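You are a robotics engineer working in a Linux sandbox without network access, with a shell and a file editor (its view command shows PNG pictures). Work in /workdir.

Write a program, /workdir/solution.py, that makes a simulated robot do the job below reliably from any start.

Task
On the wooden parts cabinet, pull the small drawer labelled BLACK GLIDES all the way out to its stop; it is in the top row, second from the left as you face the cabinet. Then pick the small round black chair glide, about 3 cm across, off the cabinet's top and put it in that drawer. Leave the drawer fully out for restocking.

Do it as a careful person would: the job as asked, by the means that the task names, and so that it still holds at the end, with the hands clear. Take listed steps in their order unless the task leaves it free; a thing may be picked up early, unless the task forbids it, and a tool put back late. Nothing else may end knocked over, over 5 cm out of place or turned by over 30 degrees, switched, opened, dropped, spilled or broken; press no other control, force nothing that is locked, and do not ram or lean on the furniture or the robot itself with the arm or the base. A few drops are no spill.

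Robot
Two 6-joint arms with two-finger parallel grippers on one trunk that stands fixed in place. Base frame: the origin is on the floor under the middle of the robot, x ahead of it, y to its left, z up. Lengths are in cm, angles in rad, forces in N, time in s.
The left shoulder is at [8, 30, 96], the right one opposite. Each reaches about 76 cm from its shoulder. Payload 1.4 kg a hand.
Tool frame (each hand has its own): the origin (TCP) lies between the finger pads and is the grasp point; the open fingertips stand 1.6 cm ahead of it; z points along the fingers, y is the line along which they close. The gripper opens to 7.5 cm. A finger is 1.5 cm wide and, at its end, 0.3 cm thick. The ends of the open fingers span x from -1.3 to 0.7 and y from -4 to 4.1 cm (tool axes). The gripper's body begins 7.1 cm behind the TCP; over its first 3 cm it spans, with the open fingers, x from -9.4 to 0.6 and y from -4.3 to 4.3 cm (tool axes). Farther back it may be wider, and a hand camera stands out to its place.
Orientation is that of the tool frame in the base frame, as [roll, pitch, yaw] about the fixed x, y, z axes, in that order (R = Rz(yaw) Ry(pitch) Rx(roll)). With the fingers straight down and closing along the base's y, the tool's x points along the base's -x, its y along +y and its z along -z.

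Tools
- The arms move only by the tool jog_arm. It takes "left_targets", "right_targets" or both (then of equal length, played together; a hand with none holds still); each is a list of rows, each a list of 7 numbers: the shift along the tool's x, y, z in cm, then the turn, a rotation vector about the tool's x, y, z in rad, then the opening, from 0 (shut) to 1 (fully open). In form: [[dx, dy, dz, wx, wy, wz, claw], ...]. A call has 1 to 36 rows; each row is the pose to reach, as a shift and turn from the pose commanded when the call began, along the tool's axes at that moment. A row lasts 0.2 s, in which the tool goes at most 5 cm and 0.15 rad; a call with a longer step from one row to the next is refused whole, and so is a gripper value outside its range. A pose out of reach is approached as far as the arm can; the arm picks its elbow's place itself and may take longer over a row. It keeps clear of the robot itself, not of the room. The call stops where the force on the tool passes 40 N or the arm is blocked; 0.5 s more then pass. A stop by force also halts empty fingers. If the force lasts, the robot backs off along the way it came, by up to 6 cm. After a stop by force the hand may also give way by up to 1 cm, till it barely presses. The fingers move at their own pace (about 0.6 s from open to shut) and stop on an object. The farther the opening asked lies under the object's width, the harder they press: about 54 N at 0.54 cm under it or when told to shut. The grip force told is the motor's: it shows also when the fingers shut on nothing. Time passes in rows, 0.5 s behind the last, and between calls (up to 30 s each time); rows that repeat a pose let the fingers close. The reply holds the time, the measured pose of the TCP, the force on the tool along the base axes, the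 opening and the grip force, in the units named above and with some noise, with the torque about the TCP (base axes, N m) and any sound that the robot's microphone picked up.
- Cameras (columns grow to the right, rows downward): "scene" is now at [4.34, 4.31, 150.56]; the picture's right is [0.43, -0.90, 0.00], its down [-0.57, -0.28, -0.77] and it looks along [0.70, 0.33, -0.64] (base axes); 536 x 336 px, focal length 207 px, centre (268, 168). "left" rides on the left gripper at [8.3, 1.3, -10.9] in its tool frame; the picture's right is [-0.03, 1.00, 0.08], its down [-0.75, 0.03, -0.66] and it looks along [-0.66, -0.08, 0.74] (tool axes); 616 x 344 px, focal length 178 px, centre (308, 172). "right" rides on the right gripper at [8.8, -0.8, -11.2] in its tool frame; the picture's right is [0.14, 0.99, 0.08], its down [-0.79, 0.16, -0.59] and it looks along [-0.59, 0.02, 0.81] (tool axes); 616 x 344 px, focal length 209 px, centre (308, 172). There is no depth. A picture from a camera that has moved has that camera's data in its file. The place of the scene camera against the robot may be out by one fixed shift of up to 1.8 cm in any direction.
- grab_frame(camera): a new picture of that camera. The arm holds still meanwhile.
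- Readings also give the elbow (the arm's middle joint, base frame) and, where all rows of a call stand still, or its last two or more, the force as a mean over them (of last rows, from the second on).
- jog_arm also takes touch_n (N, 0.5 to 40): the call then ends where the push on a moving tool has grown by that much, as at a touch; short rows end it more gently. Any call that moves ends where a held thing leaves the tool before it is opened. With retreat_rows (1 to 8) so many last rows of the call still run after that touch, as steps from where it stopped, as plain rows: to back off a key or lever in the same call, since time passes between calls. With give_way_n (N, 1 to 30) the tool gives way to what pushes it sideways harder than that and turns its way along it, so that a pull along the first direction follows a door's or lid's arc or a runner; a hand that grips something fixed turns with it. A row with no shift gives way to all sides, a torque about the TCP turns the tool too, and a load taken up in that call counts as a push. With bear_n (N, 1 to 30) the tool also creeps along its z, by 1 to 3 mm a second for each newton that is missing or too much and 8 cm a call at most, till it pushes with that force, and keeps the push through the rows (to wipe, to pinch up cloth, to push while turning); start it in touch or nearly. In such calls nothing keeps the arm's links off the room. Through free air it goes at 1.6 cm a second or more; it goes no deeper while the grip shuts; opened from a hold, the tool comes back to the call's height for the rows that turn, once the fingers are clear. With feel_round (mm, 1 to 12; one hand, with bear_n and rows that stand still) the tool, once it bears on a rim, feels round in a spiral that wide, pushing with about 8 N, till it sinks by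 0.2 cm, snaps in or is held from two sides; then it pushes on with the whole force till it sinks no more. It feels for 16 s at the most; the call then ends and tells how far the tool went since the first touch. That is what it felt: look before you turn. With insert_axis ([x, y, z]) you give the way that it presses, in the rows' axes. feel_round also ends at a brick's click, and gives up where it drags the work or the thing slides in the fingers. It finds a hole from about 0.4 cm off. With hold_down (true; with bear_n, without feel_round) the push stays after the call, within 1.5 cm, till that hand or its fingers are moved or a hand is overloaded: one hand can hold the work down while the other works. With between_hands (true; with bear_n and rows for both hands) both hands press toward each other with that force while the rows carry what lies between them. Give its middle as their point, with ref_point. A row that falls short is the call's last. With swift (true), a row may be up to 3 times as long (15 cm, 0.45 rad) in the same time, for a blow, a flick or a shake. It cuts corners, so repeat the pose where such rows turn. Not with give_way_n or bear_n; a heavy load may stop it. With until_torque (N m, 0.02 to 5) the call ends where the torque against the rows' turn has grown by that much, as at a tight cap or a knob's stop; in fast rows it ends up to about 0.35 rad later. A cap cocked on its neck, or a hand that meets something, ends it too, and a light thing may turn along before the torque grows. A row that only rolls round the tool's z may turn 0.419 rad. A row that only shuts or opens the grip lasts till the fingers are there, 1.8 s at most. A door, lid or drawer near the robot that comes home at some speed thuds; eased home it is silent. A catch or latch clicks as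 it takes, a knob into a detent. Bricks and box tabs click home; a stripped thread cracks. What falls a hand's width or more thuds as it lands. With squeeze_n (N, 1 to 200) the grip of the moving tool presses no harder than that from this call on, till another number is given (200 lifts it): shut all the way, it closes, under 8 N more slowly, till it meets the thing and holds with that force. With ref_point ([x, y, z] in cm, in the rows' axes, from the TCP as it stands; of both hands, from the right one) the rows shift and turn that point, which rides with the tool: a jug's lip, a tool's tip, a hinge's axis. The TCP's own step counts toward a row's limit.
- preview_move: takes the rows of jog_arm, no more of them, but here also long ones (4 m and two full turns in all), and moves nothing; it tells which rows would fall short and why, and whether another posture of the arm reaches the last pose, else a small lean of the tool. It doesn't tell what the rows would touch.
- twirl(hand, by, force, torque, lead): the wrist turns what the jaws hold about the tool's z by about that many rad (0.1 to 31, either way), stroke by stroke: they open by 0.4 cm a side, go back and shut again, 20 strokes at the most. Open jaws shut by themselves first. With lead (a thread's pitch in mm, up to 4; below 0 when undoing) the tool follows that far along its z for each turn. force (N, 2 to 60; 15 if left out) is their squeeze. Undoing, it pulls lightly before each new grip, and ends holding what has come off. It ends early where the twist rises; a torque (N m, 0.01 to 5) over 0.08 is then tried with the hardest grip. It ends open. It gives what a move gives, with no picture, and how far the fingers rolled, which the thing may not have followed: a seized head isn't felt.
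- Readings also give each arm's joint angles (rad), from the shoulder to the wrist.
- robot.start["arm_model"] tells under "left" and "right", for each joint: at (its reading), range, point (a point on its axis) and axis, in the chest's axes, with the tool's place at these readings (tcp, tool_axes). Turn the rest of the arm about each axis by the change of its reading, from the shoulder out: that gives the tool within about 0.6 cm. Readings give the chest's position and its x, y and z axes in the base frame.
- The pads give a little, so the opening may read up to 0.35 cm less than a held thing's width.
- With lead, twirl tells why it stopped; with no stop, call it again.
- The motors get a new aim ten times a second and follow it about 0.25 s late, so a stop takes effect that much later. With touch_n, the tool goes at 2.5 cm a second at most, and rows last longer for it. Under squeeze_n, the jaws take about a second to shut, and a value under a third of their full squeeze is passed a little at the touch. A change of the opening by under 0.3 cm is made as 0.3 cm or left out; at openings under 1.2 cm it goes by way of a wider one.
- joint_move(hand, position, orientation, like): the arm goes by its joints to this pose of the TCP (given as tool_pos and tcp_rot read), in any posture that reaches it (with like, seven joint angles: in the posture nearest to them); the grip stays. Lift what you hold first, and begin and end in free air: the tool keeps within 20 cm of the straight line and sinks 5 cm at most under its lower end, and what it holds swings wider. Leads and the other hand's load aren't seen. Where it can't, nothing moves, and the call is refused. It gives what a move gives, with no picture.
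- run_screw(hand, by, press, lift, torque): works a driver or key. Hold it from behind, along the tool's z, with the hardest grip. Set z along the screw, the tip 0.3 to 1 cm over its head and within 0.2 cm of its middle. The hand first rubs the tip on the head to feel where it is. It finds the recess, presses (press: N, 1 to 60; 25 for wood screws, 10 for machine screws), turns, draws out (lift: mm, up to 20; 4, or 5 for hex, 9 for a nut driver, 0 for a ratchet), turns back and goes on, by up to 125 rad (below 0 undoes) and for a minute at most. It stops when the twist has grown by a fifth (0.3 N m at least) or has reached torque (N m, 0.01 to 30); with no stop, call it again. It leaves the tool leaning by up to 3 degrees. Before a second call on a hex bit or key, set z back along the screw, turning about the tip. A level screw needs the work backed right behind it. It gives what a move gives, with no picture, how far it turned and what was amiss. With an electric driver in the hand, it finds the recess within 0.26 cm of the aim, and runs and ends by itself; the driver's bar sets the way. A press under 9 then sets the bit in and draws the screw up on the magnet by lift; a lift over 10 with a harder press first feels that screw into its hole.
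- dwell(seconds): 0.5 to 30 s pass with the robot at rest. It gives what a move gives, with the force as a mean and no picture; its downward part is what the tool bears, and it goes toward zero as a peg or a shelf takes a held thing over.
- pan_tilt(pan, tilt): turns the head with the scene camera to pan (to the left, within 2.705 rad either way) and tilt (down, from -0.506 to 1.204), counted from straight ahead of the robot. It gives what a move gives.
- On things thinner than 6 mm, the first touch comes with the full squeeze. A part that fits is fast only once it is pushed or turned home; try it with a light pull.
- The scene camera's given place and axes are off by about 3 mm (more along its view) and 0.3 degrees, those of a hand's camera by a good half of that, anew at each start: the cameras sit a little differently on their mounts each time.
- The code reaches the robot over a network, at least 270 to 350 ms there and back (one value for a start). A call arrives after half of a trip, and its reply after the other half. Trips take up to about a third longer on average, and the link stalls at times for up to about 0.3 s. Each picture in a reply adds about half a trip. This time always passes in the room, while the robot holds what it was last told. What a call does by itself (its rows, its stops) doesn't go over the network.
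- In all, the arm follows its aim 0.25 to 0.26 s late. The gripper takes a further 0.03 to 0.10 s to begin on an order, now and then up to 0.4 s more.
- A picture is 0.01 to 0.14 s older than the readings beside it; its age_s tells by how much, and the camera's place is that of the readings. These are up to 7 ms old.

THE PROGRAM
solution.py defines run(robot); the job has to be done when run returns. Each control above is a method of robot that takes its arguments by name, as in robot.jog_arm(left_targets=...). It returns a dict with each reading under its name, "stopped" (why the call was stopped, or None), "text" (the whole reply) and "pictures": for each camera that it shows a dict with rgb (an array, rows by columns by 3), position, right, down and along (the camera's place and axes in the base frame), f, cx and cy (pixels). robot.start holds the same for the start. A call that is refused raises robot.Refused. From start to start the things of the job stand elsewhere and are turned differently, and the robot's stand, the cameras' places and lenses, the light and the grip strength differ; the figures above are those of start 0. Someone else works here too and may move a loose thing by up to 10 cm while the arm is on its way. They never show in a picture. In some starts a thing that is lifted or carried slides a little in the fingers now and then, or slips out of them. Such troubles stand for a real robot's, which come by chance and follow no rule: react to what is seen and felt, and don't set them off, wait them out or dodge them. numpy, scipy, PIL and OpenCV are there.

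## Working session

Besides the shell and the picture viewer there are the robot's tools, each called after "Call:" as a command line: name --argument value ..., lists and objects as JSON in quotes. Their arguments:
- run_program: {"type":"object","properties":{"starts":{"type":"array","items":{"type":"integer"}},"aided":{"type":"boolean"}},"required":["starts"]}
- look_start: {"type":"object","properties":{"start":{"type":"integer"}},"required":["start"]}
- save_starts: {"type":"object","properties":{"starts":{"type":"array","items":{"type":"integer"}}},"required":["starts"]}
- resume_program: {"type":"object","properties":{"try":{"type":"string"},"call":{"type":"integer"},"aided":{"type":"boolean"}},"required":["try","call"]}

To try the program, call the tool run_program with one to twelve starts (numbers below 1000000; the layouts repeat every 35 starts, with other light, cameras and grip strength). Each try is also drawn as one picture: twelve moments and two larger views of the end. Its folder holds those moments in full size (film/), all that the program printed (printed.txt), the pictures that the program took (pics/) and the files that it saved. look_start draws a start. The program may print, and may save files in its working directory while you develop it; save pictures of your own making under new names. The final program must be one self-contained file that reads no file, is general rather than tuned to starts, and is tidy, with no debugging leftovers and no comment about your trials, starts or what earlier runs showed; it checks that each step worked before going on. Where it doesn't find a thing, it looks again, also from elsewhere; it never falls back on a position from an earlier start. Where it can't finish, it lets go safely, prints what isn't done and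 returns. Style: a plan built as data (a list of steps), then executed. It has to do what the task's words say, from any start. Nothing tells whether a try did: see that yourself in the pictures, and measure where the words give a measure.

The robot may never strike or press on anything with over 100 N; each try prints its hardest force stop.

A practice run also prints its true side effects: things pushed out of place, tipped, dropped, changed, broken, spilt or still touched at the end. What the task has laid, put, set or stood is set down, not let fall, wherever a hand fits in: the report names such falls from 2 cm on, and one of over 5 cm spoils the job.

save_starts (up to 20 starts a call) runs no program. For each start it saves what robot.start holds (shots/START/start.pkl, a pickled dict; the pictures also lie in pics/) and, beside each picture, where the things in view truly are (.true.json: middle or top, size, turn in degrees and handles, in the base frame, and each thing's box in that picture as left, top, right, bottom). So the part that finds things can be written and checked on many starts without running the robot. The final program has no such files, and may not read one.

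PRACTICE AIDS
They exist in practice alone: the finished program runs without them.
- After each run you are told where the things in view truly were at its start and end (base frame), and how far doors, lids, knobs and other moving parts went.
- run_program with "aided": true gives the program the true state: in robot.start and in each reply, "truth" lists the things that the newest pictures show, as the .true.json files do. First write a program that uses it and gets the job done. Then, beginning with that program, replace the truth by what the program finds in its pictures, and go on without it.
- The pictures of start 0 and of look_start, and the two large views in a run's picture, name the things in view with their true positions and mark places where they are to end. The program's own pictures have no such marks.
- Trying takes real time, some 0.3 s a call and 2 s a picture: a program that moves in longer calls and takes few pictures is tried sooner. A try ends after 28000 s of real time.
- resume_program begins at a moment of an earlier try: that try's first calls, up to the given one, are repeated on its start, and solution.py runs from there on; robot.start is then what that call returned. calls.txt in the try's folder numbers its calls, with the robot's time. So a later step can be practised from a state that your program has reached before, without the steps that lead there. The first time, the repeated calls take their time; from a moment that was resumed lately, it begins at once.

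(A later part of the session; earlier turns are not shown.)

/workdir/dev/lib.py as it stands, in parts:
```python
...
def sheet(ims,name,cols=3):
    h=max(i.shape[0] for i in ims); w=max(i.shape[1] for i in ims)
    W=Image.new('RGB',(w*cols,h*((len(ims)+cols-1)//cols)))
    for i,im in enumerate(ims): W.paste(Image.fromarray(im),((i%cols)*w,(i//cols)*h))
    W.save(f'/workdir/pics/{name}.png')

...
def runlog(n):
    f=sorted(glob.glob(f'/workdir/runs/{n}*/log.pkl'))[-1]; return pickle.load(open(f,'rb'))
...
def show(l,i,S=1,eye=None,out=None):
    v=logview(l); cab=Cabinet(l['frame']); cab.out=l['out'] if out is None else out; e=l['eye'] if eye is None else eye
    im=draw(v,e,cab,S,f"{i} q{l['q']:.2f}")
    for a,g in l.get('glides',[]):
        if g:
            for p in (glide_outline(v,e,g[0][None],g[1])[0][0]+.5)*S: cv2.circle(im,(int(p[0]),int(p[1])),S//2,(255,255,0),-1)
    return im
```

```bash
cd /workdir/dev && cat p6_robot.py p7_choose.py
```

```text
# ---------------------------------------------------------------- moving

FOLDED = np.array([0.0, -0.9, 2.3, 1.3, np.pi / 2, 0.0])
GUARD_N = 12
MOST_DOUBT = 3.2


def apart(a, b):
    """How far poses lie apart, a radian counting as 15 cm."""
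    cosine = ((a[..., :3, :3] * b[..., :3, :3]).sum((-1, -2)) - 1) / 2
    return np.linalg.norm(a[..., :3, 3] - b[..., :3, 3], axis=-1) + 15 * np.arccos(np.clip(cosine, -1, 1))


def blend(a, b, n):
    """n poses on the straight way from a to b, without a."""
    share, spin = np.arange(1, n + 1)[:, None] / n, rotvec(b @ inv(a))[..., None, :]
    R = Rotation.from_rotvec((share * spin).reshape(-1, 3)).as_matrix().reshape(a.shape[:-2] + (n, 3, 3))
    return pose(R @ a[..., None, :3, :3], a[..., None, :3, 3] + share * (b - a)[..., None, :3, 3])


def between(a, b, step):
    return blend(a, b, int(apart(a, b) / step) + 1)


class Arm:
    """One arm. Poses are those of the true tool in the cabinet frame, unless they are called readings.

    The readings are out by centimetres and degrees. Each look with the hand's camera measures that error anew.
    """

    def __init__(self, job, side):
        self.job, self.side = job, side
        start = job.readings
        chest = pose(np.array(start["chest axes"]).T, start["chest position"])
        camera = inv(self.reading) @ camera_pose(start["pictures"][side])
        self.model = ArmModel(start["arm_model"][side], chest, camera)
        self.lens = View(start["pictures"][side], self.parts(side))
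        self.rest, self.opening = self.reading, self.width
        self.error, self.seen_at = np.eye(4), None

    def read(self, name):
        return np.array(self.job.readings[f"{self.side}_{name}"], float)

    @property
    def reading(self):
        return pose(Rotation.from_euler("xyz", self.read("tcp_rot")).as_matrix(), self.read("tool_pos"))

    @property
    def joints(self):
        return self.read("joint angles")[JOINTS]

    @property
    def width(self):
        return float(self.read("width"))

    @property
    def folded(self):
        return np.abs(self.joints - FOLDED).max() < 0.15

    @property
    def pose(self):
        return self.pose_at(self.reading)

    def pose_at(self, reading):
        T = inv(self.job.cabinet.frame) @ reading
        return pose(self.error[:3, :3] @ T[..., :3, :3], T[..., :3, 3] + self.error[:3, 3])

    def reading_for(self, T):
        R, p = self.error[:3, :3].T @ T[..., :3, :3], T[..., :3, 3] - self.error[:3, 3]
        return self.job.cabinet.frame @ pose(R, p)

    def posture(self, poses):
        return self.model.inverse(self.reading_for(poses))

    def doubt(self, T):
        """How far the hand may be from where it is thought to be, at this pose."""
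        return MOST_DOUBT if self.seen_at is None else min(MOST_DOUBT, 0.4 + 0.06 * apart(T, self.seen_at))

    def parts(self, camera):
        """The spheres of this arm that may hide the room from a camera."""
        if camera == self.side:
            return [np.c_[apply(self.reading, part[:, :3]), part[:, 3] + 0.45]
                    for part in self.model.hand_parts(self.width)[:4]]
        places, radii = self.model.spheres(self.joints, self.width)
        return list(np.c_[places, radii + 1.5][:, None])

    def glance(self):
        """Takes a picture and learns from it where the hand truly is. Gives view and eye, or None."""
        view, tool, cabinet = self.job.view(self.side), self.pose, self.job.cabinet
        trial = copy.deepcopy(cabinet)
        doubt = self.doubt(tool)
        spread = np.repeat([0.2 + 0.35 * doubt, 0.01 + 0.016 * doubt], 3)
        widths = (10, 7, 5, 3, 2, 2)[0 if doubt > 1.2 else 2:]
        eye, quality = fit_eye(view, tool @ self.model.camera, trial, tool[:3, 3], spread, widths)
        if quality < 0.5:
            return None
        cabinet.out, cabinet.seen = trial.out, trial.seen
        self.seen_at, read = eye @ inv(self.model.camera), inv(cabinet.frame) @ self.reading
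        self.error = pose(self.seen_at[:3, :3] @ read[:3, :3].T, self.seen_at[:3, 3] - read[:3, 3])
        return view, eye

    def look(self):
        sight = self.glance() or self.glance()
        if sight is None:
            raise Failed(f"the {self.side} camera doesn't show the cabinet where it should be")
        return sight

    def room(self, out=None, others_folded=True):
        """A function that tells how far points are from all that this arm must not touch.

        Given how far the wanted drawer is out, it leaves that drawer's knob free to be gripped.
        """
        cabinet = self.job.cabinet
        boxes = cabinet.solids(cabinet.out[WANTED] if out is None else out)
        if out is None:
            boxes.add(*KNOB_BOX, cabinet.drawer_frame(WANTED) @ shift(KNOB))
        for other in self.job.arms:
            if other is not self:
                places, radii = other.model.spheres(FOLDED if others_folded else other.joints, other.width)
                span = np.c_[(places - radii[:, None]).min(0), (places + radii[:, None]).max(0)]
                boxes.add(*span, inv(cabinet.frame))
        return lambda points: np.minimum(boxes.distance(points), cabinet.clutter.distance(points))

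    def spheres(self, q, opening):
        """The spheres of hand and arm in the cabinet frame, at these readings of the joints."""
        frame = self.job.cabinet.frame
        places, radii = self.model.spheres(q, opening, lambda reading: frame @ self.pose_at(reading))
        return apply(inv(frame), places), radii

    def ease(self, poses, opening, room):
        """How well the arm can take these poses: 1 or more with room to spare, below 0 not at all."""
        q, spare = self.posture(poses)
        able = spare > 0
        ease = np.where(able, np.minimum(spare / 0.25, 1.5), spare - 2)
        if able.any():
            places, radii = self.spheres(q[able], opening)
            wanted = LEEWAY + 0.07 * np.minimum(np.linalg.norm(places - poses[able][:, None, :3, 3], axis=-1), 25)
            ease[able] = np.minimum(ease[able], ((room(places) - radii) / wanted).min(-1))
        return ease

    def follow(self, readings, pressing=False, **options):
        """Plays poses, given as readings. Tells whether they were played to the end."""
        for first in range(0, len(readings), 36):
            part = readings[first:first + 36]
            change = inv(self.rest) @ part
            rows = np.c_[change[:, :3, 3], rotvec(change), np.full(len(part), min(self.opening / FULL_OPEN, 1))]
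            reply = self.job.call("jog_arm", **{f"{self.side}_targets": rows.tolist()}, **options)
            self.rest = part[-1] if pressing and not reply["stopped"] else self.reading
            if reply["stopped"]:
                return False
        return True

    def move(self, target, step=1.5, **options):
        return self.follow(between(self.rest, self.reading_for(target), step), **options)

    def creep(self, target, **options):
        """Moves slowly, and stops at a touch."""
        return self.move(target, 0.5, touch_n=GUARD_N, **options)

    def miss(self, target):
        return np.linalg.norm(self.pose[:3, 3] - target[:3, 3])

    def arrive(self, target, within=0.6):
        """Creeps to a pose, and makes up for what the soft joints leave."""
        for _ in range(3):
            if not self.creep(target) and self.miss(target) < within or self.miss(target) < 0.2:
                break
        if self.miss(target) > within:
            raise Failed(f"the {self.side} hand was held up {self.miss(target):.1f} cm from its aim")

    def grip(self, opening):
        self.opening = opening
        self.follow(np.array([self.rest] * 3), pressing=True)

    def walk(self, poses):
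        """Follows closely spaced poses, the slower the nearer things are, and looks where a gap gets narrow."""
        places, radii = self.spheres(self.posture(poses)[0], self.width)
        gaps = (self.room(others_folded=False)(places) - radii).min(1)

        def play(part):
            readings = self.reading_for(poses[part])
            done = self.follow(np.concatenate([between(self.rest, readings[0], 1.5), readings[1:]]))
            if not done or self.miss(poses[part[-1]]) > 3:
                raise Failed(f"the {self.side} arm was stopped on its way")

        part = [0]
        for k in range(1, len(poses)):
            narrowing = gaps[k] < min(gaps[part[-1]] - 0.05, gaps[part].max() - 0.5)
            look = narrowing and self.doubt(poses[k]) > max(gaps[k], 1.0)
            if look or k == len(poses) - 1 or apart(poses[part[-1]], poses[k + 1]) > np.clip(gaps[k], 1.0, 2.2):
                part.append(k)
            if look:
                play(part)
                self.glance()
                part = [k]
        play(part)

    def travel(self, goal):
        """Goes to a pose through free air."""
        room = self.room(others_folded=False)
        path = find_path(self, room, self.joints, self.posture(goal)[0])
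        if path is None:
            raise Failed(f"there is no free way for the {self.side} arm")
        q = np.vstack([joint_line(a, b, 0.004) for a, b in zip(path, path[1:])])
        self.walk(self.pose_at(self.model.forward(q)))

    def fold(self):
        if not self.folded:
            self.travel(self.pose_at(self.model.forward(FOLDED)))

    def reach(self, goal, opening):
        """Goes to a pose while the other arm is folded away, and looks from there."""
        for other in self.job.arms:
            if other is not self:
                other.fold()
        if opening < self.width - 0.3:
            self.grip(opening)
        self.travel(goal)
        if opening > self.width + 0.3:
            self.grip(opening)
        return self.look()


# ---------------------------------------------------------------- choosing poses

FACING = np.array([-Z, -X, Y]).T
DOWN = np.diag([-1.0, 1.0, -1.0])
KNOB_OPENING, GLIDE_OPENING = 4.0, 4.6
LEAST_EASE = 0.25
ALL_ROUND = (-3.5, 3.5)
OVER_GLIDE, OVER_DRAWER = 6.0, 12.0

Choice = namedtuple("Choice", "arm pose ease merit")


def worth(ease):
    return np.log(np.maximum(ease, LEAST_EASE)) + np.minimum(ease / LEAST_EASE - 1, 0)


def search(arm, rate, ranges, count=4000):
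    """The best choice over ranges of numbers, for which rate gives poses, ease and cost."""
    low, high = np.array(ranges, float).T
    tries = RNG.uniform(low, high, (count, len(low)))
    for k in range(6):
        poses, ease, cost = rate(*tries.T)
        best = np.argsort(cost - worth(ease))[:30]
        varied = tries[RNG.choice(best, 400)] + RNG.normal(size=(400, len(low))) * (high - low) * 0.07 * 0.65 ** k
        tries = np.vstack([tries[best], np.clip(varied, low, high)])
    return Choice(arm, poses[best[0]], ease[best[0]], (worth(ease) - cost)[best[0]])


def best_of(choices, failure):
    """The best of the choices that can be carried out; an arm that is at work already is preferred."""
    choices = [choice for choice in choices if choice.ease > LEAST_EASE]
    if not choices:
        raise Failed(failure)
    return max(choices, key=lambda choice: choice.merit - 0.15 * choice.arm.folded)


def least_ease(arm, tests, opening):
    """The least ease of each candidate over pairs of poses and room. Hopeless ones are dropped early."""
    ease = np.full(len(tests[0][0]), np.inf)
    for poses, room in tests:
        alive = ease > -0.5
        ease[alive] = np.minimum(ease[alive], arm.ease(poses[alive], opening, room))
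    return ease


def viewpoint(arm, patch, span, distance, earlier=()):
    """A pose from which the hand's camera shows a patch, given by its frame; not where it was earlier."""
    room, screens = arm.room(), Boxes().add(TOP_X, TOP_Y, TOP_Z)
    add_tray(screens, arm.job.cabinet.out[WANTED])
    x, y = grid(np.linspace(-span[0], span[0], 6), np.linspace(-span[1], span[1], 6))
    targets = apply(patch, np.c_[x, y, 0 * x])

    def rate(around, slant, roll, far, nod):
        aimed = patch @ pose(turn(Z, around) @ turn(Y, slant) @ turn(Z, roll - around) @ DOWN)
        eyes = aimed @ pose(turn(X, -nod), -distance * far[:, None] * Z)
        poses = eyes @ inv(arm.model.camera)
        ease = arm.ease(poses, FULL_OPEN, lambda points: room(points) - 2.5)
        shown = arm.lens.index(arm.lens.project(eyes, targets))[2]
        shown[ease > 0] &= screens.in_sight(eyes[ease > 0, None, :3, 3], targets)
        cost = 3 * (1 - shown.mean(1)) + 0.7 * slant ** 2 + (far - 1) ** 2
        cost += 0.1 * np.abs(arm.posture(poses)[0] - arm.joints).max(1)
        for eye in earlier:
            cost += 1.5 * np.exp(-(np.linalg.norm(eyes[:, :3, 3] - eye[:3, 3], axis=1) / (0.45 * distance)) ** 2)
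        return poses, np.minimum(ease, 1), cost

    return search(arm, rate, [ALL_ROUND, (0, 1.0), ALL_ROUND, (0.75, 1.3), (-0.1, 0.5)], 2500)


def knob_grip(arm, out, goal):
    """A grip on the knob, as if the drawer were shut, that serves to pull it from out to goal."""
    rooms = {y: arm.room(y) for y in (out, goal)}

    def rate(roll, pitch, lean, inset):
        R = turn(Y, roll) @ FACING @ turn(Y, pitch) @ turn(X, lean)
        grips = pose(R, KNOB) @ shift(np.outer(inset, X) - 0.7 * Z)
        tests = [(shift(-y * Y) @ grips @ shift(-back * Z), rooms[y])
                 for y, back in ((out, 0), (goal, 0), (goal, 3), (out, 4.5))]
        return grips, least_ease(arm, tests, KNOB_OPENING), pitch ** 2 + 3 * lean ** 2 + 0.5 * (inset - 0.6) ** 2

    return search(arm, rate, [ALL_ROUND, (-1.3, 1.3), (-0.35, 0.35), (0.3, 1.1)], 8000)


def from_above(heading, tilt, lean, places):
    """Poses that have the pads on the axis of a lying glide, and the fingertips just over its foot."""
    R = turn(Z, heading) @ DOWN @ turn(X, lean) @ turn(Y, -tilt)
    tips = np.array([[x, y, 1.6] for x in (-1.1, 0.7) for y in (-2.0, 2.0)])
    lift = 0.25 - (R @ tips.T)[:, 2].min(1)
    return pose(R, places - (R @ PAD) * [1, 1, 0] + lift[:, None] * Z)


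def backed(grips, distance):
    """Poses drawn back from a grip on the glide, between straight up and along the fingers."""
    return shift(distance * unit(Z - grips[..., :3, 2])) @ grips


def raised(holds, height):
    """Poses over a hold in the drawer, a little farther from the top's edge."""
    return shift(height * (Z - 0.1 * Y)) @ holds


def glide_grip(arm, glide):
    """A grip on the glide where it lies."""
    room = arm.room()

    def rate(heading, tilt, lean):
        grips = from_above(heading, tilt, lean, glide.place)
        ease = least_ease(arm, [(backed(grips, back), room) for back in (0, 3, OVER_GLIDE)], GLIDE_OPENING)
        return grips, ease, 0.7 * (tilt - 0.5) ** 2 + 5 * lean ** 2

    return search(arm, rate, [ALL_ROUND, (-0.4, 1.5), (-0.45, 0.45)], 6000)


def drawer_hold(arm, grip):
    """A pose that sets the glide, taken with that grip, on the drawer's floor."""
    front, room = FRONT_Y[1] - arm.job.cabinet.out[WANTED], arm.room()

    def rate(heading, tilt, lean, x, y):
        holds = from_above(heading, tilt, lean, np.c_[x, front + y, 0 * x + FLOOR_Z])
        tests = [(raised(holds, up), lambda points: room(points) + 0.3) for up in (0, 3, 7, OVER_DRAWER)]
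        tipped = np.linalg.norm(holds[:, 2, :3] - grip[2, :3], axis=1)
        turned = np.abs(arm.posture(holds)[0] - arm.posture(grip)[0]).max(1)
        return holds, least_ease(arm, tests, 3.6), 0.8 * tipped ** 2 + 0.04 * turned ** 2

    return search(arm, rate, [ALL_ROUND, (0, 0.9), (-0.25, 0.25), (-3.5, 3.5), (3, 8)], 6000)


def carrying_way(arm, start, end):
    """Poses from start to end that keep the glide low, and over the top or the drawer."""
    room, ends = arm.room(), arm.posture(np.array([start, end]))[0]
    below = Boxes().add(TOP_X, TOP_Y, (-99, 99)).add(INNER_X, (FRONT_Y[1] - TRAVEL, 9), (-99, 99))

    def corner(near, x, y, z, share, tilt):
        R = arm.pose_at(arm.model.forward(ends[0] + np.outer(share, ends[1] - ends[0])))[:, :3, :3]
        return pose(R @ turn(Y, -tilt), near[:3, 3] + np.c_[x, y, z])

    def rate(*numbers):
        corners = np.stack(np.broadcast_arrays(start, corner(start, *numbers[:5]), corner(end, *numbers[5:]), end), 1)
        poses = np.concatenate([blend(corners[:, k], corners[:, k + 1], 7) for k in range(3)], 1)
        ease = arm.ease(poses, 3.0, room)
        risk = np.clip(1 + below.distance(poses[..., :3, 3]) / 1.5, 0, 1) + 0.04 * poses[..., 2, 3] + 0.1
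        risk += 2 * np.maximum(1 - arm.ease(poses, 3.0, lambda points: room(points) - 1.5), 0) ** 2
        lengths = np.repeat(apart(corners[:, 1:], corners[:, :-1]) / 7, 7, 1)
        return corners, np.minimum(ease.min(1), 1), 0.04 * (risk * lengths).sum(1)

    return search(arm, rate, [(-10, 10), (-10, 10), (-1, 16), (0, 1), (-0.4, 0.4)] * 2, 600)
```

```bash
cd /workdir/dev && cat p8_job.py dbg.py lib.py sh.py mk.sh
```

```text
# ---------------------------------------------------------------- the job

class Job:
    """The robot, what it knows so far, and the steps of the job."""

    def __init__(self, robot):
        self.robot, self.readings = robot, dict(robot.start)
        self.arms = [Arm(self, side) for side in ("left", "right")]
        self.cabinet = self.glide = self.load = None

    def call(self, control, **arguments):
        try:
            reply = getattr(self.robot, control)(**arguments)
        except self.robot.Refused as refusal:
            raise Failed(f"{control} was refused: {refusal}") from refusal
        self.readings.update(reply)
        return reply

    def view(self, camera):
        picture = self.call("grab_frame", camera=camera)["pictures"][camera]
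        return View(picture, [part for arm in self.arms for part in arm.parts(camera)])

    @property
    def out(self):
        return self.cabinet.out[WANTED]

    def views_of(self, patch, span, distance, count):
        """Pictures of a patch by the hands' cameras, each from another place."""
        eyes = []
        for _ in range(count):
            choice = best_of([viewpoint(arm, patch, span, distance, eyes) for arm in self.arms],
                             "no hand can bring its camera there")
            eyes.append(choice.pose @ choice.arm.model.camera)
            choice.arm.reach(choice.pose, FULL_OPEN)
            sight = choice.arm.glance()
            if sight:
                yield sight

    def find_cabinet(self):
        pan, tilt = self.readings["head pan, tilt"]
        for more_pan, more_tilt in ((0, 0), (0.3, 0.1), (-0.3, 0.1), (0.9, 0), (-0.9, 0), (1.6, 0), (-1.6, 0)):
            if more_pan:
                self.call("pan_tilt", pan=float(np.clip(pan + more_pan, -2.7, 2.7)), tilt=min(tilt + more_tilt, 1.2))
            view = self.view("scene")
            quality, frame = max((fit_cabinet(view, guess) for guess in cabinet_guesses(view)), key=lambda fit: fit[0])
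            if quality > 0.65:
                self.cabinet = Cabinet(frame)
                return
        raise Failed("the head camera doesn't show the cabinet")

    def clear_hands(self):
        for arm in self.arms:
            _, y, z = arm.pose[:3, 3]
            if y > TOP_Y[0] and 0 < z < BATTERY_HEIGHT + 4 and self.cabinet.clutter.distance(arm.pose[:3, 3]) < 0:
                arm.creep(shift((BATTERY_HEIGHT + 5 - z) * Z) @ arm.pose)
            arm.fold()

    def survey_top(self):
        """Maps the batteries and looks for the glide: over the drawer and left of it first, then farther right."""
        self.glide, clutter = None, Clutter()
        for x, count in ((-9, 3), (16, 2)):
            for view, eye in self.views_of(shift(x, 10, 0), (15, 16), 34, count):
                clutter.carve(view, eye, batteries(view, eye))
                self.cabinet.clutter = clutter
                self.glide = spot_glide(view, eye, (TOP_X[0], x + 22), TOP_Y, 0)
                if self.glide:
                    return

    def survey_drawers(self):
        self.cabinet.seen[WANTED] = False
        patch = pose(turn(X, np.pi / 2 - 0.04 * self.out), (0, FRONT_Y[0] - self.out, -10))
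        for _ in self.views_of(patch, (14, 6), 25, 3):
            if self.cabinet.seen[WANTED]:
                return
        raise Failed("the drawer's label is not to be seen")

    def pull_drawer(self):
        """Pulls to the stop with one grip, or with two where the top's overhang or the joints call for it."""
        for _ in range(3):
            goals = [TRAVEL] + [goal for goal in (6.5, 11.5) if goal > self.out + 2][:1]
            options = [(knob_grip(arm, self.out, goal), goal) for goal in goals for arm in self.arms]
            choices = [choice._replace(pose=(choice.pose, goal), merit=choice.merit + 0.4 * (goal == TRAVEL))
                       for choice, goal in options]
            choice = best_of(choices, "no hand can get at the knob")
            grip, goal = choice.pose
            self.pull(choice.arm, grip, goal)
            if goal == TRAVEL:
                return
        raise Failed("the drawer doesn't come out")

    def pull(self, arm, grip, goal):
        def at_knob(back):
            return shift(-self.out * Y) @ grip @ shift(-back * Z)

        arm.reach(at_knob(4.5), KNOB_OPENING)
        for back in (2.5, 0):
            arm.look()
            arm.arrive(at_knob(back))
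        try:
            arm.grip(0)
            self.draw_out(arm, goal)
        finally:
            arm.follow(blend(arm.rest, arm.reading, 3)[:2], pressing=True)
            arm.grip(KNOB_OPENING)
            arm.creep(arm.pose @ shift(-3 * Z))
        arm.glance()

    def draw_out(self, arm, goal):
        shut_y = arm.pose[1, 3] + self.out

        def draw(length, step):
            """Tells how far the drawer came."""
            if not 1.3 < arm.width < 2.8:
                raise Failed("the knob is not in the fingers")
            before = self.out
            arm.follow(between(arm.rest, shift(-length * self.cabinet.frame[:3, 1]) @ arm.rest, step), pressing=True)
            self.cabinet.out[WANTED] = shut_y - arm.pose[1, 3]
            return self.out - before

        draw(max(min(goal, TRAVEL - 1) - self.out, 0), 1.0)
        if goal < TRAVEL:
            return
        for _ in range(9):
            if draw(0.8, 0.4) < 0.35 and self.out > TRAVEL - 1.5 or self.out > TRAVEL + 2:
                self.cabinet.out[WANTED] = TRAVEL
                return
        raise Failed("the drawer doesn't come to its stop")

    def drawer_is_out(self):
        self.survey_drawers()
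        if self.out < TRAVEL - 0.5:
            raise Failed(f"the drawer is {self.out:.1f} cm out, of {TRAVEL}")

    def glide_is_found(self):
        if self.glide is None:
            raise Failed("the glide is not to be seen on the top")

    def pick_glide(self):
        arm, grip = best_of([glide_grip(arm, self.glide) for arm in self.arms], "no hand can get at the glide")[:2]
        hold = best_of([drawer_hold(arm, grip)], "the hand doesn't fit into the drawer").pose
        way = best_of([carrying_way(arm, backed(grip, 3), raised(hold, OVER_DRAWER))], "no way leads to the drawer")
        arm.reach(backed(grip, OVER_GLIDE), GLIDE_OPENING)
        for back in (3, 0):
            x, y, z = self.glide.place
            glide = spot_glide(*arm.look(), (x - 1.5, x + 1.5), (y - 1.5, y + 1.5), z)
            if glide is None:
                raise Failed("the glide no longer lies where it was seen")
            grip, self.glide = shift(glide.place - self.glide.place) @ grip, glide
            arm.arrive(backed(grip, back))
        arm.glance()
        arm.grip(0)
        self.load = Load(arm, inv(arm.pose) @ shift(self.glide.place), way.pose, hold)

    def glide_is_held(self):
        if not 1.2 < self.load.arm.width < 3.4:
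            raise Failed("the glide is not in the fingers")

    def carry_glide(self):
        arm = self.load.arm
        corners = [arm.pose, *self.load.way]
        arm.walk(np.concatenate([between(a, b, 0.2) for a, b in zip(corners, corners[1:])]))

    def set_glide_down(self):
        arm, in_hand, _, hold = self.load
        lowest = apply(hold @ in_hand, self.glide.radius * Glide.SPOKES)[:, 2].min()
        down = shift(max(FLOOR_Z - lowest, -0.25) * Z) @ hold
        arm.look()
        arm.arrive(raised(hold, OVER_DRAWER - 2), 1.0)
        arm.arrive(raised(hold, 4))
        arm.glance()
        arm.arrive(raised(down, 1.5))
        self.glide_is_held()
        arm.creep(shift(-0.4 * Z) @ down, pressing=True)
        if arm.miss(down) > 1.2:
            raise Failed("the glide didn't reach the drawer's floor")
        arm.grip(arm.width + 0.9)
        self.load = None
        arm.creep(raised(hold, 4))
        arm.move(raised(hold, OVER_DRAWER), 1.0)

    def glide_is_in(self):
        front = FRONT_Y[1] - self.out
        for view, eye in self.views_of(shift(0, (front + TOP_Y[0]) / 2, FLOOR_Z), (5.5, 4.5), 30, 2):
            if spot_glide(view, eye, INNER_X, (front, TOP_Y[0] + 3), FLOOR_Z):
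                return
        raise Failed("the glide is not to be seen in the drawer")


Load = namedtuple("Load", "arm in_hand way hold")
Step = namedtuple("Step", "name do check again")

PLAN = [
    Step("find the cabinet", Job.find_cabinet, None, 0),
    Step("fold the arms", Job.clear_hands, None, 0),
    Step("look over the top", Job.survey_top, None, 0),
    Step("look at the drawers", Job.survey_drawers, None, 0),
    Step("pull the drawer out to its stop", Job.pull_drawer, Job.drawer_is_out, 1),
    Step("find the glide", Job.survey_top, Job.glide_is_found, 0),
    Step("pick the glide up", Job.pick_glide, Job.glide_is_held, 1),
    Step("carry the glide to the drawer", Job.carry_glide, Job.glide_is_held, 2),
    Step("set the glide down in the drawer", Job.set_glide_down, Job.glide_is_in, 3),
    Step("leave the drawer fully out", Job.drawer_is_out, None, 0),
    Step("take the hands away", Job.clear_hands, None, 0),
]


def run(robot):
    job, index, failures = Job(robot), 0, 0
    while index < len(PLAN) and failures < 3:
        step = PLAN[index]
        try:
            step.do(job)
            if step.check:
                step.check(job)
            index += 1
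        except Failed as failure:
            print(f"{step.name}: {failure}")
            failures += 1
            index -= step.again


import pickle as _pk, traceback as _tb, time as _tm
_L=[]; _T=[]; _J=[]
def _say(*a): _T.append(f"{_J[0].readings['t'] if _J else 0:6.1f} "+' '.join(str(np.round(x,2).tolist()) if isinstance(x,(np.ndarray,float)) else str(x) for x in a))
_call=Job.call
def _c(self,control,**k):
    _J[:]=[self]; r=_call(self,control,**k)
    if control=='jog_arm':
        h='left' if 'left_targets' in k else 'right'; a=self.arms[h=='right']; x=[l for l in r['text'].split('\n') if 'reach' in l or 'sound' in l.lower() or 'heard' in l]
        _say('  jog',h[0],len(k[h+'_targets']),'T' if 'touch_n' in k else '',a.pose[:3,3],'F',(a.read('contact_force')@self.cabinet.frame[:3,:3]).round(),'w',a.width,(r['stopped'] or '')[:150],*x)
    return r
Job.call=_c
_fe=fit_eye
def fit_eye(view,eye,cabinet,pivot,spread,widths):
    o0=cabinet.out.copy(); e,q=_fe(view,eye,cabinet,pivot,spread,widths); j=_J[0]; c=list(j.readings['pictures'])[0]
    if c!='scene':
        a=j.arms[c=='right']; T=e@inv(a.model.camera); T0=eye@inv(a.model.camera); R=inv(cabinet.frame)@a.reading
        _say('LOOK',len(_L),c[0],'q',float(q),'d',T[:3,3]-T0[:3,3],np.degrees(rotvec(T@inv(T0))).round(1),'err',(T[:3,3]-R[:3,3]).round(1),np.degrees(rotvec(T@inv(R))).round(1),'out',float(cabinet.out[WANTED]))
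        p=dict(j.readings['pictures'][c]); p['rgb']=np.array(p['rgb'])
        _L.append(dict(pic=p,hidden=np.packbits(view.hidden),eye0=eye,eye=e,q=q,out0=o0,out=cabinet.out.copy(),side=c,joints=a.joints,width=a.width,camera=a.model.camera,frame=cabinet.frame,args=(pivot,spread,widths),taken=np.packbits(cabinet.clutter.taken),t=j.readings['t']))
    else: _say('scene',float(q))
    return e,q
_sg=spot_glide
def spot_glide(view,eye,*a):
    g=_sg(view,eye,*a); _say('GLIDE',g and g.place,g and float(g.radius)); _L[-1].setdefault('glides',[]).append((a,g and (g.place,g.radius))); return g
_bo=best_of
def best_of(ch,f):
    _say('CHOOSE',f[-22:],[(c.arm.side[0],round(float(c.ease),2),round(float(c.merit),2)) for c in ch]); c=_bo(ch,f)
    T=c.pose[0] if isinstance(c.pose,tuple) else c.pose
    _T[-1]+=f' -> {c.arm.side[0]} '+(str(T[:,:3,3].round().tolist()) if T.ndim==3 else f'{T[:3,3].round(1).tolist()} z{T[:3,2].round(2).tolist()} y{T[:3,1].round(2).tolist()}')
    return c
def _wrap(n,f):
    def g(j):
        _say('==',n,f.__name__)
        try: return f(j)
        except Failed as e: _say('FAILED',e); raise
    return f and g
PLAN[:]=[s._replace(do=_wrap(s.name,s.do),check=_wrap('check',s.check)) for s in PLAN]
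_run=run
def run(robot):
    try: _run(robot)
    except Exception: _say(_tb.format_exc()); raise
    finally:
        open('log.txt','w').write('\n'.join(_T)+'\n'); _pk.dump(({k:v for k,v in robot.start.items() if k!='pictures'},_L),open('log.pkl','wb'))
from common import *
import glob,sys,time
for f in sorted(glob.glob('/workdir/dev/p[0-9]*_*.py')): exec(compile(open(f).read(),f,'exec'))
def tool(d,h): return pose(Rotation.from_euler('xyz',d[h+'_tcp_rot']).as_matrix(),d[h+'_tool_pos'])
def cam(p): return pose(np.array([p['right'],p['down'],p['along']]).T,p['position'])
def model(d,h): return ArmModel(d['arm_model'][h],pose(np.array(d['chest axes']).T,d['chest position']),inv(tool(d,h))@cam(d['pictures'][h]))
def mkview(st,r,c):
    parts=[]; p=r['pictures'][c]
    for h in ('left','right'):
        m=model(st,h)
        if h==c:
            T=cam(p)@inv(m.camera); parts+=[np.c_[apply(T,x[:,:3]),x[:,3]+.25] for x in m.hand_parts(r[h+'_width'])[:4]]
        else:
            a,b=m.spheres(np.array(r[h+'_joint angles'])[JOINTS],7.5); parts+=list(np.c_[a,b+1.5][:,None])
    return View(p,parts)
def draw(view,eye,cab,S=2,text=''):
    im=cv2.resize(view.rgb,None,fx=S,fy=S,interpolation=cv2.INTER_CUBIC).clip(0,255).astype(np.uint8)
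    cs,_=cv2.findContours(cv2.resize(np.uint8(view.hidden),None,fx=S,fy=S),cv2.RETR_LIST,cv2.CHAIN_APPROX_SIMPLE); cv2.drawContours(im,cs,-1,(0,100,255),1)
    o=Outline(view,eye,cab.looks()); px=view.project(eye,o.points); f,w=o.match(view,px,2)
    good=(w>.2)&(np.abs(((f-px)*o.normals).sum(1))<1.2)
    for p,g,c,sh in zip((px+.5)*S,good,o.crease,view.index(px)[2]):
        if sh: cv2.circle(im,(int(p[0]),int(p[1])),1 if S>1 else 0,((0,255,255) if c else (0,255,0)) if g else ((255,0,255) if c else (255,0,0)),-1)
    cv2.putText(im,text,(4,14),0,.45,(255,255,0),1)
    return im
def sheet(ims,name,cols=3):
    h=max(i.shape[0] for i in ims); w=max(i.shape[1] for i in ims)
    W=Image.new('RGB',(w*cols,h*((len(ims)+cols-1)//cols)))
    for i,im in enumerate(ims): W.paste(Image.fromarray(im),((i%cols)*w,(i//cols)*h))
    W.save(f'/workdir/pics/{name}.png')

def truth(s):
    d,th=load(s)
    if not th: return d,None,None,[]
    C=true_frame(th); Ci=inv(C); yaw=np.degrees(np.arctan2(C[1,0],C[0,0])); L=[]
    for c in ('scene','left','right'):
        p=f'/workdir/shots/{s}/pics/000_{c}.true.json'
        if os.path.exists(p): L+=json.load(open(p))['things']
    B={tuple(t['centre']):t for t in L if t['name']=='speaker battery' and 'size' in t}
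    g=th.get('felt glide')
    return d,C,g and np.r_[apply(Ci,g['centre']),g['size'][0]],sorted([tuple(np.r_[apply(Ci,t['centre'])[:2],(t['yaw']-yaw)%180].round(1).tolist()) for t in B.values()])
def rectv(v,e,o,a,b,na,nb,img=None):
    i,j=np.meshgrid(np.arange(na),np.arange(nb)); P=np.array(o)+i[...,None]*np.array(a)+j[...,None]*np.array(b)
    uv=v.project(e,P.reshape(-1,3)).reshape(nb,na,2).astype(np.float32)
    return cv2.remap(v.rgb if img is None else img,uv[...,0],uv[...,1],cv2.INTER_CUBIC)
class FakeJob:
    def __init__(s,n):
        d,C,g,B=truth(n); s.readings=dict(d); s.g=g; s.B=B
        if C is None: C=pickle.load(open('/workdir/dev/fits.pkl','rb'))[n][0]
        s.cabinet=Cabinet(C); s.arms=[Arm(s,h) for h in ('left','right')]
    def fold(s):
        for h in ('left','right'): s.readings[h+'_joint angles']=np.insert(FOLDED,2,0)
    def clutter(s):
        c=s.cabinet.clutter; t=c.taken&(c.cells[...,0]>9)
        for x,y,a in s.B: t|=(np.abs((c.cells-[x,y,0])@turn(Z,np.radians(a)))<=[3.7,5.2,1]).all(-1)
        c.keep(t)
def why(a,T,op,room):
    q,sp=a.posture(T); P,r=a.model.spheres(q,op); P=apply(inv(a.job.cabinet.frame),P); w=LEEWAY+.07*np.minimum(np.linalg.norm(P-T[:3,3],axis=1),25); e=(room(P)-r)/w; k=e.argmin()
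    return f'j{np.minimum(q-a.model.low,a.model.high-q).argmin()} {sp:.2f} s{k} {e[k]:.2f} {P[k].round().astype(int)}'
def runlog(n):
    f=sorted(glob.glob(f'/workdir/runs/{n}*/log.pkl'))[-1]; return pickle.load(open(f,'rb'))
def logview(l):
    h,w=l['pic']['rgb'].shape[:2]; hid=np.unpackbits(l['hidden'])[:h*w].reshape(h,w)>0
    old=View.cover; View.cover=lambda s,p:hid; v=View(l['pic'],[]); View.cover=old; return v
def show(l,i,S=1,eye=None,out=None):
    v=logview(l); cab=Cabinet(l['frame']); cab.out=l['out'] if out is None else out; e=l['eye'] if eye is None else eye
    im=draw(v,e,cab,S,f"{i} q{l['q']:.2f}")
    for a,g in l.get('glides',[]):
        if g:
            for p in (glide_outline(v,e,g[0][None],g[1])[0][0]+.5)*S: cv2.circle(im,(int(p[0]),int(p[1])),S//2,(255,255,0),-1)
    return im
from lib import *
st,L=runlog(sys.argv[1]); idx=eval(sys.argv[2]); S=int(sys.argv[3]) if len(sys.argv)>3 else 1
sheet([show(L[i],i,S) for i in idx],'a',1 if S>1 else 2 if len(idx)<=6 else 3)
#!/bin/sh
cd /workdir/dev; cat p[1-9]_*.py dbg.py > ../solution.py; python3 -m py_compile ../solution.py && echo built
```

```bash
cd /workdir/dev && python3 sh.py 010 "[12,13,16,17,18,19]" && grep -n -A40 "pick the glide" ../runs/010*/log.txt | head -90 | cut -c1-200
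```

```text
58:  81.4 == pick the glide up pick_glide
59-  81.4 CHOOSE d can get at the glide [('l', 1.22, 0.19), ('r', -2.15, -10.99)] -> l [-19.9, 10.0, 2.0] z[0.27, 0.53, -0.81] y[-0.89, 0.46, 0.0]
60-  81.4 CHOOSE 't fit into the drawer [('l', 1.05, 0.01)] -> l [-1.4, -7.1, -7.8] z[0.52, 0.16, -0.84] y[-0.01, 0.98, 0.18]
61-  81.4 CHOOSE ay leads to the drawer [('l', 1.0, -0.93)] -> l [[-20.0, 9.0, 5.0], [-11.0, 3.0, 10.0], [3.0, -12.0, 3.0], [-1.0, -8.0, 4.0]]
62-  91.8   jog l 3  [-17.59, -5.78, 22.07] F [-1.0, -0.0, -2.0] w 4.61 
63-  97.7   jog l 24  [-20.89, 8.1, 8.52] F [3.0, 6.0, 3.0] w 4.61 
64-  97.7 LOOK 12 l q 0.82 d [-0.46, 0.25, -1.61] [2.4, 0.4, 0.2] err [0.4, -1.3, -0.1] [4.9, 0.5, -1.1] out 15.8
65-  97.7 LOOK 13 l q 0.79 d [-0.02, -0.02, -0.01] [-0.0, -0.1, 0.0] err [0.4, -1.3, -0.1] [4.9, 0.4, -1.1] out 15.8
66-  97.7 GLIDE [-19.86, 9.71, 0.0] 1.1
67- 100.6   jog l 6 T [-21.35, 8.45, 6.99] F [-5.0, -6.0, -4.0] w 4.61 stopped in row 3 (left hand): the force on the tool changed by as much as was asked; the commanded pose now lies on the row's lin
68- 102.3   jog l 6 T [-21.24, 8.51, 6.32] F [-1.0, -2.0, -1.0] w 4.61 stopped in row 4 (left hand): the force on the tool changed by as much as was asked; the commanded pose now lies on the row's lin
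69- 103.5   jog l 4 T [-21.33, 8.41, 6.38] F [-5.0, -9.0, -4.0] w 4.61 stopped in row 2 (left hand): the force on the tool changed by as much as was asked; the commanded pose now lies on the row's lin
70- 103.5 FAILED the left hand was held up 1.7 cm from its aim
71- 103.5 == find the glide survey_top
72- 103.5 CHOOSE bring its camera there [('l', 1.0, -0.63), ('r', 1.0, -0.8)] -> l [-19.0, -7.1, 22.9] z[0.14, 0.78, -0.61] y[0.58, 0.44, 0.69]
73- 109.8   jog l 26  [-18.95, -6.71, 22.74] F [4.0, 2.0, 4.0] w 4.61 
74- 111.8   jog l 3  [-19.01, -6.66, 22.69] F [1.0, 0.0, 0.0] w 7.5 
75- 111.8 LOOK 14 l q 0.91 d [0.08, -0.07, 1.56] [-2.3, -0.7, -0.6] err [0.5, -1.4, 1.5] [2.6, -0.4, -1.6] out 16.37
76- 111.8 LOOK 15 l q 0.93 d [0.01, 0.01, 0.05] [-0.0, 0.0, -0.0] err [0.5, -1.4, 1.5] [2.6, -0.3, -1.6] out 16.38
77- 111.8 GLIDE [-19.67, 10.61, 0.0] 1.25
78- 111.8 == check glide_is_found
79: 111.8 == pick the glide up pick_glide
80- 111.8 CHOOSE d can get at the glide [('l', 1.22, 0.19), ('r', -2.15, -10.99)] -> l [-20.0, 10.0, 2.0] z[0.3, 0.52, -0.8] y[-0.87, 0.5, 0.0]
81- 111.8 CHOOSE 't fit into the drawer [('l', 1.17, 0.13)] -> l [0.6, -7.3, -7.9] z[0.6, 0.15, -0.79] y[-0.09, 0.99, 0.12]
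82- 111.8 CHOOSE ay leads to the drawer [('l', 1.0, -0.77)] -> l [[-20.0, 9.0, 5.0], [-11.0, 6.0, 11.0], [-2.0, -7.0, 5.0], [1.0, -9.0, 4.0]]
83- 122.2   jog l 3  [-18.88, -6.74, 24.29] F [-0.0, -1.0, -1.0] w 4.61 
84- 128.1   jog l 25  [-20.98, 8.27, 8.51] F [3.0, 5.0, 4.0] w 4.61 
85- 128.1 LOOK 16 l q 0.83 d [-0.14, 0.04, -1.4] [1.5, 0.6, 0.6] err [0.3, -1.3, 0.1] [4.1, 0.3, -1.0] out 16.38
86- 128.1 LOOK 17 l q 0.84 d [0.03, 0.0, -0.03] [0.2, 0.1, -0.1] err [0.4, -1.3, 0.1] [4.3, 0.4, -1.1] out 16.38
87- 128.1 GLIDE [-19.74, 9.94, 0.0] 1.13
88- 131.0   jog l 7 T [-21.07, 8.25, 6.59] F [-2.0, -5.0, -3.0] w 4.61 stopped in row 3 (left hand): the force on the tool changed by as much as was asked; the commanded pose now lies on the row's lin
89- 132.9   jog l 5 T [-20.69, 8.57, 5.64] F [-0.0, -1.0, 0.0] w 4.61 
90- 134.1   jog l 2 T [-20.54, 8.57, 4.58] F [2.0, 2.0, 2.0] w 4.61 
91- 134.1 LOOK 18 l q 0.57 d [0.21, 0.04, -0.3] [-0.4, 0.5, -0.0] err [0.6, -1.3, -0.2] [3.8, 0.9, -1.1] out 16.38
92- 134.1 GLIDE [-20.0, 9.3, 0.0] 1.04
93- 136.7   jog l 6 T [-20.3, 8.62, 1.91] F [0.0, -0.0, -0.0] w 4.61 stopped in row 5 (left hand): the force on the tool changed by as much as was asked; the commanded pose now lies on the row's line,
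94- 136.7 LOOK 19 l q 0.81 d [-0.05, 0.07, 0.22] [0.6, -0.2, -0.1] err [0.5, -1.2, 0.0] [4.4, 0.7, -1.2] out 16.38
95- 139.6   jog l 3  [-20.33, 8.79, 2.02] F [3.0, 5.0, 0.0] w 0.0 
96- 139.6 == check glide_is_held
97- 139.6 FAILED the glide is not in the fingers
98- 139.6 == find the glide survey_top
99- 139.6 CHOOSE bring its camera there [('l', 1.0, -0.66), ('r', 1.0, -0.82)] -> l [-18.0, -6.5, 24.0] z[0.25, 0.7, -0.66] y[0.77, 0.27, 0.58]
100- 146.4   jog l 29  [-17.86, -6.51, 23.67] F [2.0, 2.0, 1.0] w 0.0 
101- 148.3   jog l 3  [-17.91, -6.52, 23.73] F [2.0, 2.0, 2.0] w 7.47 
102- 148.3 LOOK 20 l q 0.93 d [0.15, -0.24, 1.49] [-1.6, -0.9, -0.1] err [0.7, -1.5, 1.5] [2.8, -0.2, -1.3] out 16.04
103- 148.3 LOOK 21 l q 0.94 d [0.09, -0.0, 0.03] [-0.0, 0.1, 0.1] err [0.8, -1.5, 1.5] [2.8, -0.2, -1.2] out 15.79
104- 148.3 GLIDE [-18.63, 12.44, 0.0] 1.25
105- 148.3 == check glide_is_found
106: 148.3 == pick the glide up pick_glide
107- 148.3 CHOOSE d can get at the glide [('l', 1.23, 0.18), ('r', -2.15, -10.99)] -> l [-18.9, 11.8, 1.9] z[0.28, 0.58, -0.76] y[-0.9, 0.43, 0.0]
108- 148.3 CHOOSE 't fit into the drawer [('l', 0.94, -0.1)] -> l [-1.6, -7.3, -7.9] z[0.54, 0.15, -0.83] y[-0.09, 0.99, 0.12]
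109- 148.3 CHOOSE ay leads to the drawer [('l', 1.0, -0.7)] -> l [[-19.0, 11.0, 5.0], [-15.0, 7.0, 6.0], [-3.0, -4.0, 9.0], [-2.0, -8.0, 4.0]]
110- 158.5   jog l 3  [-17.66, -6.8, 25.26] F [3.0, 3.0, 3.0] w 4.58 
111- 164.9   jog l 28  [-20.34, 9.61, 8.54] F [-3.0, -5.0, -3.0] w 4.58 
112- 164.9 LOOK 22 l q 0.72 d [-0.42, -0.22, -1.23] [1.9, 1.2, -0.7] err [0.3, -1.7, 0.3] [4.7, 1.0, -1.9] out 15.79
113- 164.9 LOOK 23 l q 0.76 d [0.01, 0.0, -0.04] [0.1, -0.0, 0.1] err [0.4, -1.7, 0.3] [4.8, 1.0, -1.8] out 15.79
114- 164.9 GLIDE [-18.81, 11.69, 0.0] 1.15
115- 167.9   jog l 8 T [-20.55, 9.6, 6.63] F [-2.0, -5.0, -3.0] w 4.58 stopped in row 3 (left hand): the force on the tool changed by as much as was asked; the commanded pose now lies on the row's lin
116- 169.1   jog l 6 T [-20.61, 9.54, 6.84] F [1.0, 0.0, 0.0] w 4.58 stopped in row 2 (left hand): the force on the tool changed by as much as was asked; the commanded pose now lies on the row's line,
117- 170.3   jog l 7 T [-20.62, 9.49, 6.96] F [-2.0, -4.0, -3.0] w 4.58 stopped in row 2 (left hand): the force on the tool changed by as much as was asked; the commanded pose now lies on the row's li
118- 170.3 FAILED the left hand was held up 2.5 cm from its aim
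```

View /workdir/pics/a.png

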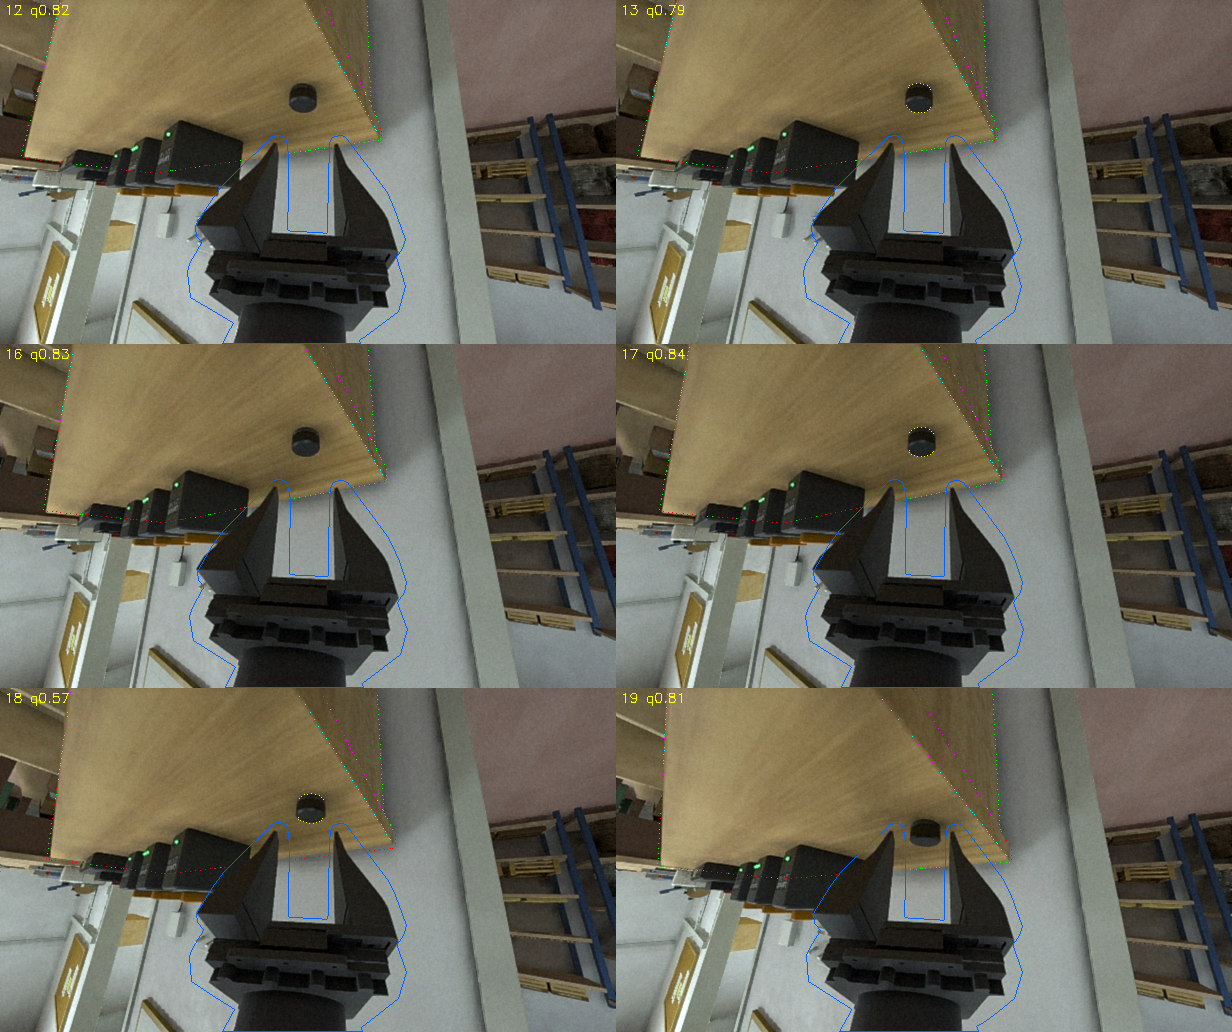

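```bash
cd /workdir/dev && cat > t20.py <<'E'
from lib import *
st,L=runlog('010')
ims=[]
for i in (16,18):
    l=L[i]; im=show(l,i,3); ims.append(im[0:600,100:1300])
sheet(ims,'a',1)
E
python3 t20.py; cat common.py; ls ../runs/010*/
```

```text
import pickle, json, os, numpy as np, cv2
from PIL import Image
def load(s):
    d=pickle.load(open(f'/workdir/shots/{s}/start.pkl','rb'))
    th={}
    for c in ['scene','left','right']:
        p=f'/workdir/shots/{s}/pics/000_{c}.true.json'
        if os.path.exists(p):
            for t in json.load(open(p))['things']: th[t['name']]=t
    return d,th
def true_frame(th):
    """4x4: cabinet -> base. origin: over the shut target knob at the height of the top; x right, y into, z up"""
    dr=th['black glides drawer']
    ax=np.array(dr['axis'],float); ax/=np.linalg.norm(ax)
    # better yaw from all drawers
    H=[];
    for t in th.values():
        if t.get('moves')=='slides' and abs(t['shut_open'][1]-16.4)<.1:
            H.append(np.array(t['handles'][0])-ax*t['now'])
    H=np.array(H); 
    if np.ptp(H[:,:2],axis=0).max()>20:
        c=H[:,:2]-H[:,:2].mean(0); n=np.linalg.svd(c)[2][1]; n*=np.sign(n@ax[:2]); ax=np.array([n[0],n[1],0])
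    v=-ax; u=np.array([v[1],-v[0],0])
    o=np.array(dr['handles'][0])-ax*dr['now']+[0,0,8.27]
    T=np.eye(4); T[:3,0]=u; T[:3,1]=v; T[:3,3]=o
    return T
def proj(p,P):
    d=np.asarray(P)-p['position']
    z=d@p['along']
    return np.stack([p['cx']+p['f']*(d@p['right'])/z,p['cy']+p['f']*(d@p['down'])/z],-1)
def rect(p,T,o,a,b,na,nb):
    i,j=np.meshgrid(np.arange(na),np.arange(nb))
    P=np.array(o)+i[...,None]*np.array(a)+j[...,None]*np.array(b)
    P=P@T[:3,:3].T+T[:3,3]
    uv=proj(p,P).astype(np.float32)-0.5
    return cv2.remap(p['rgb'],uv[...,0],uv[...,1],cv2.INTER_CUBIC)
calls.txt
film
film.png
log.pkl
log.txt
pics
printed.txt
solution.py
```

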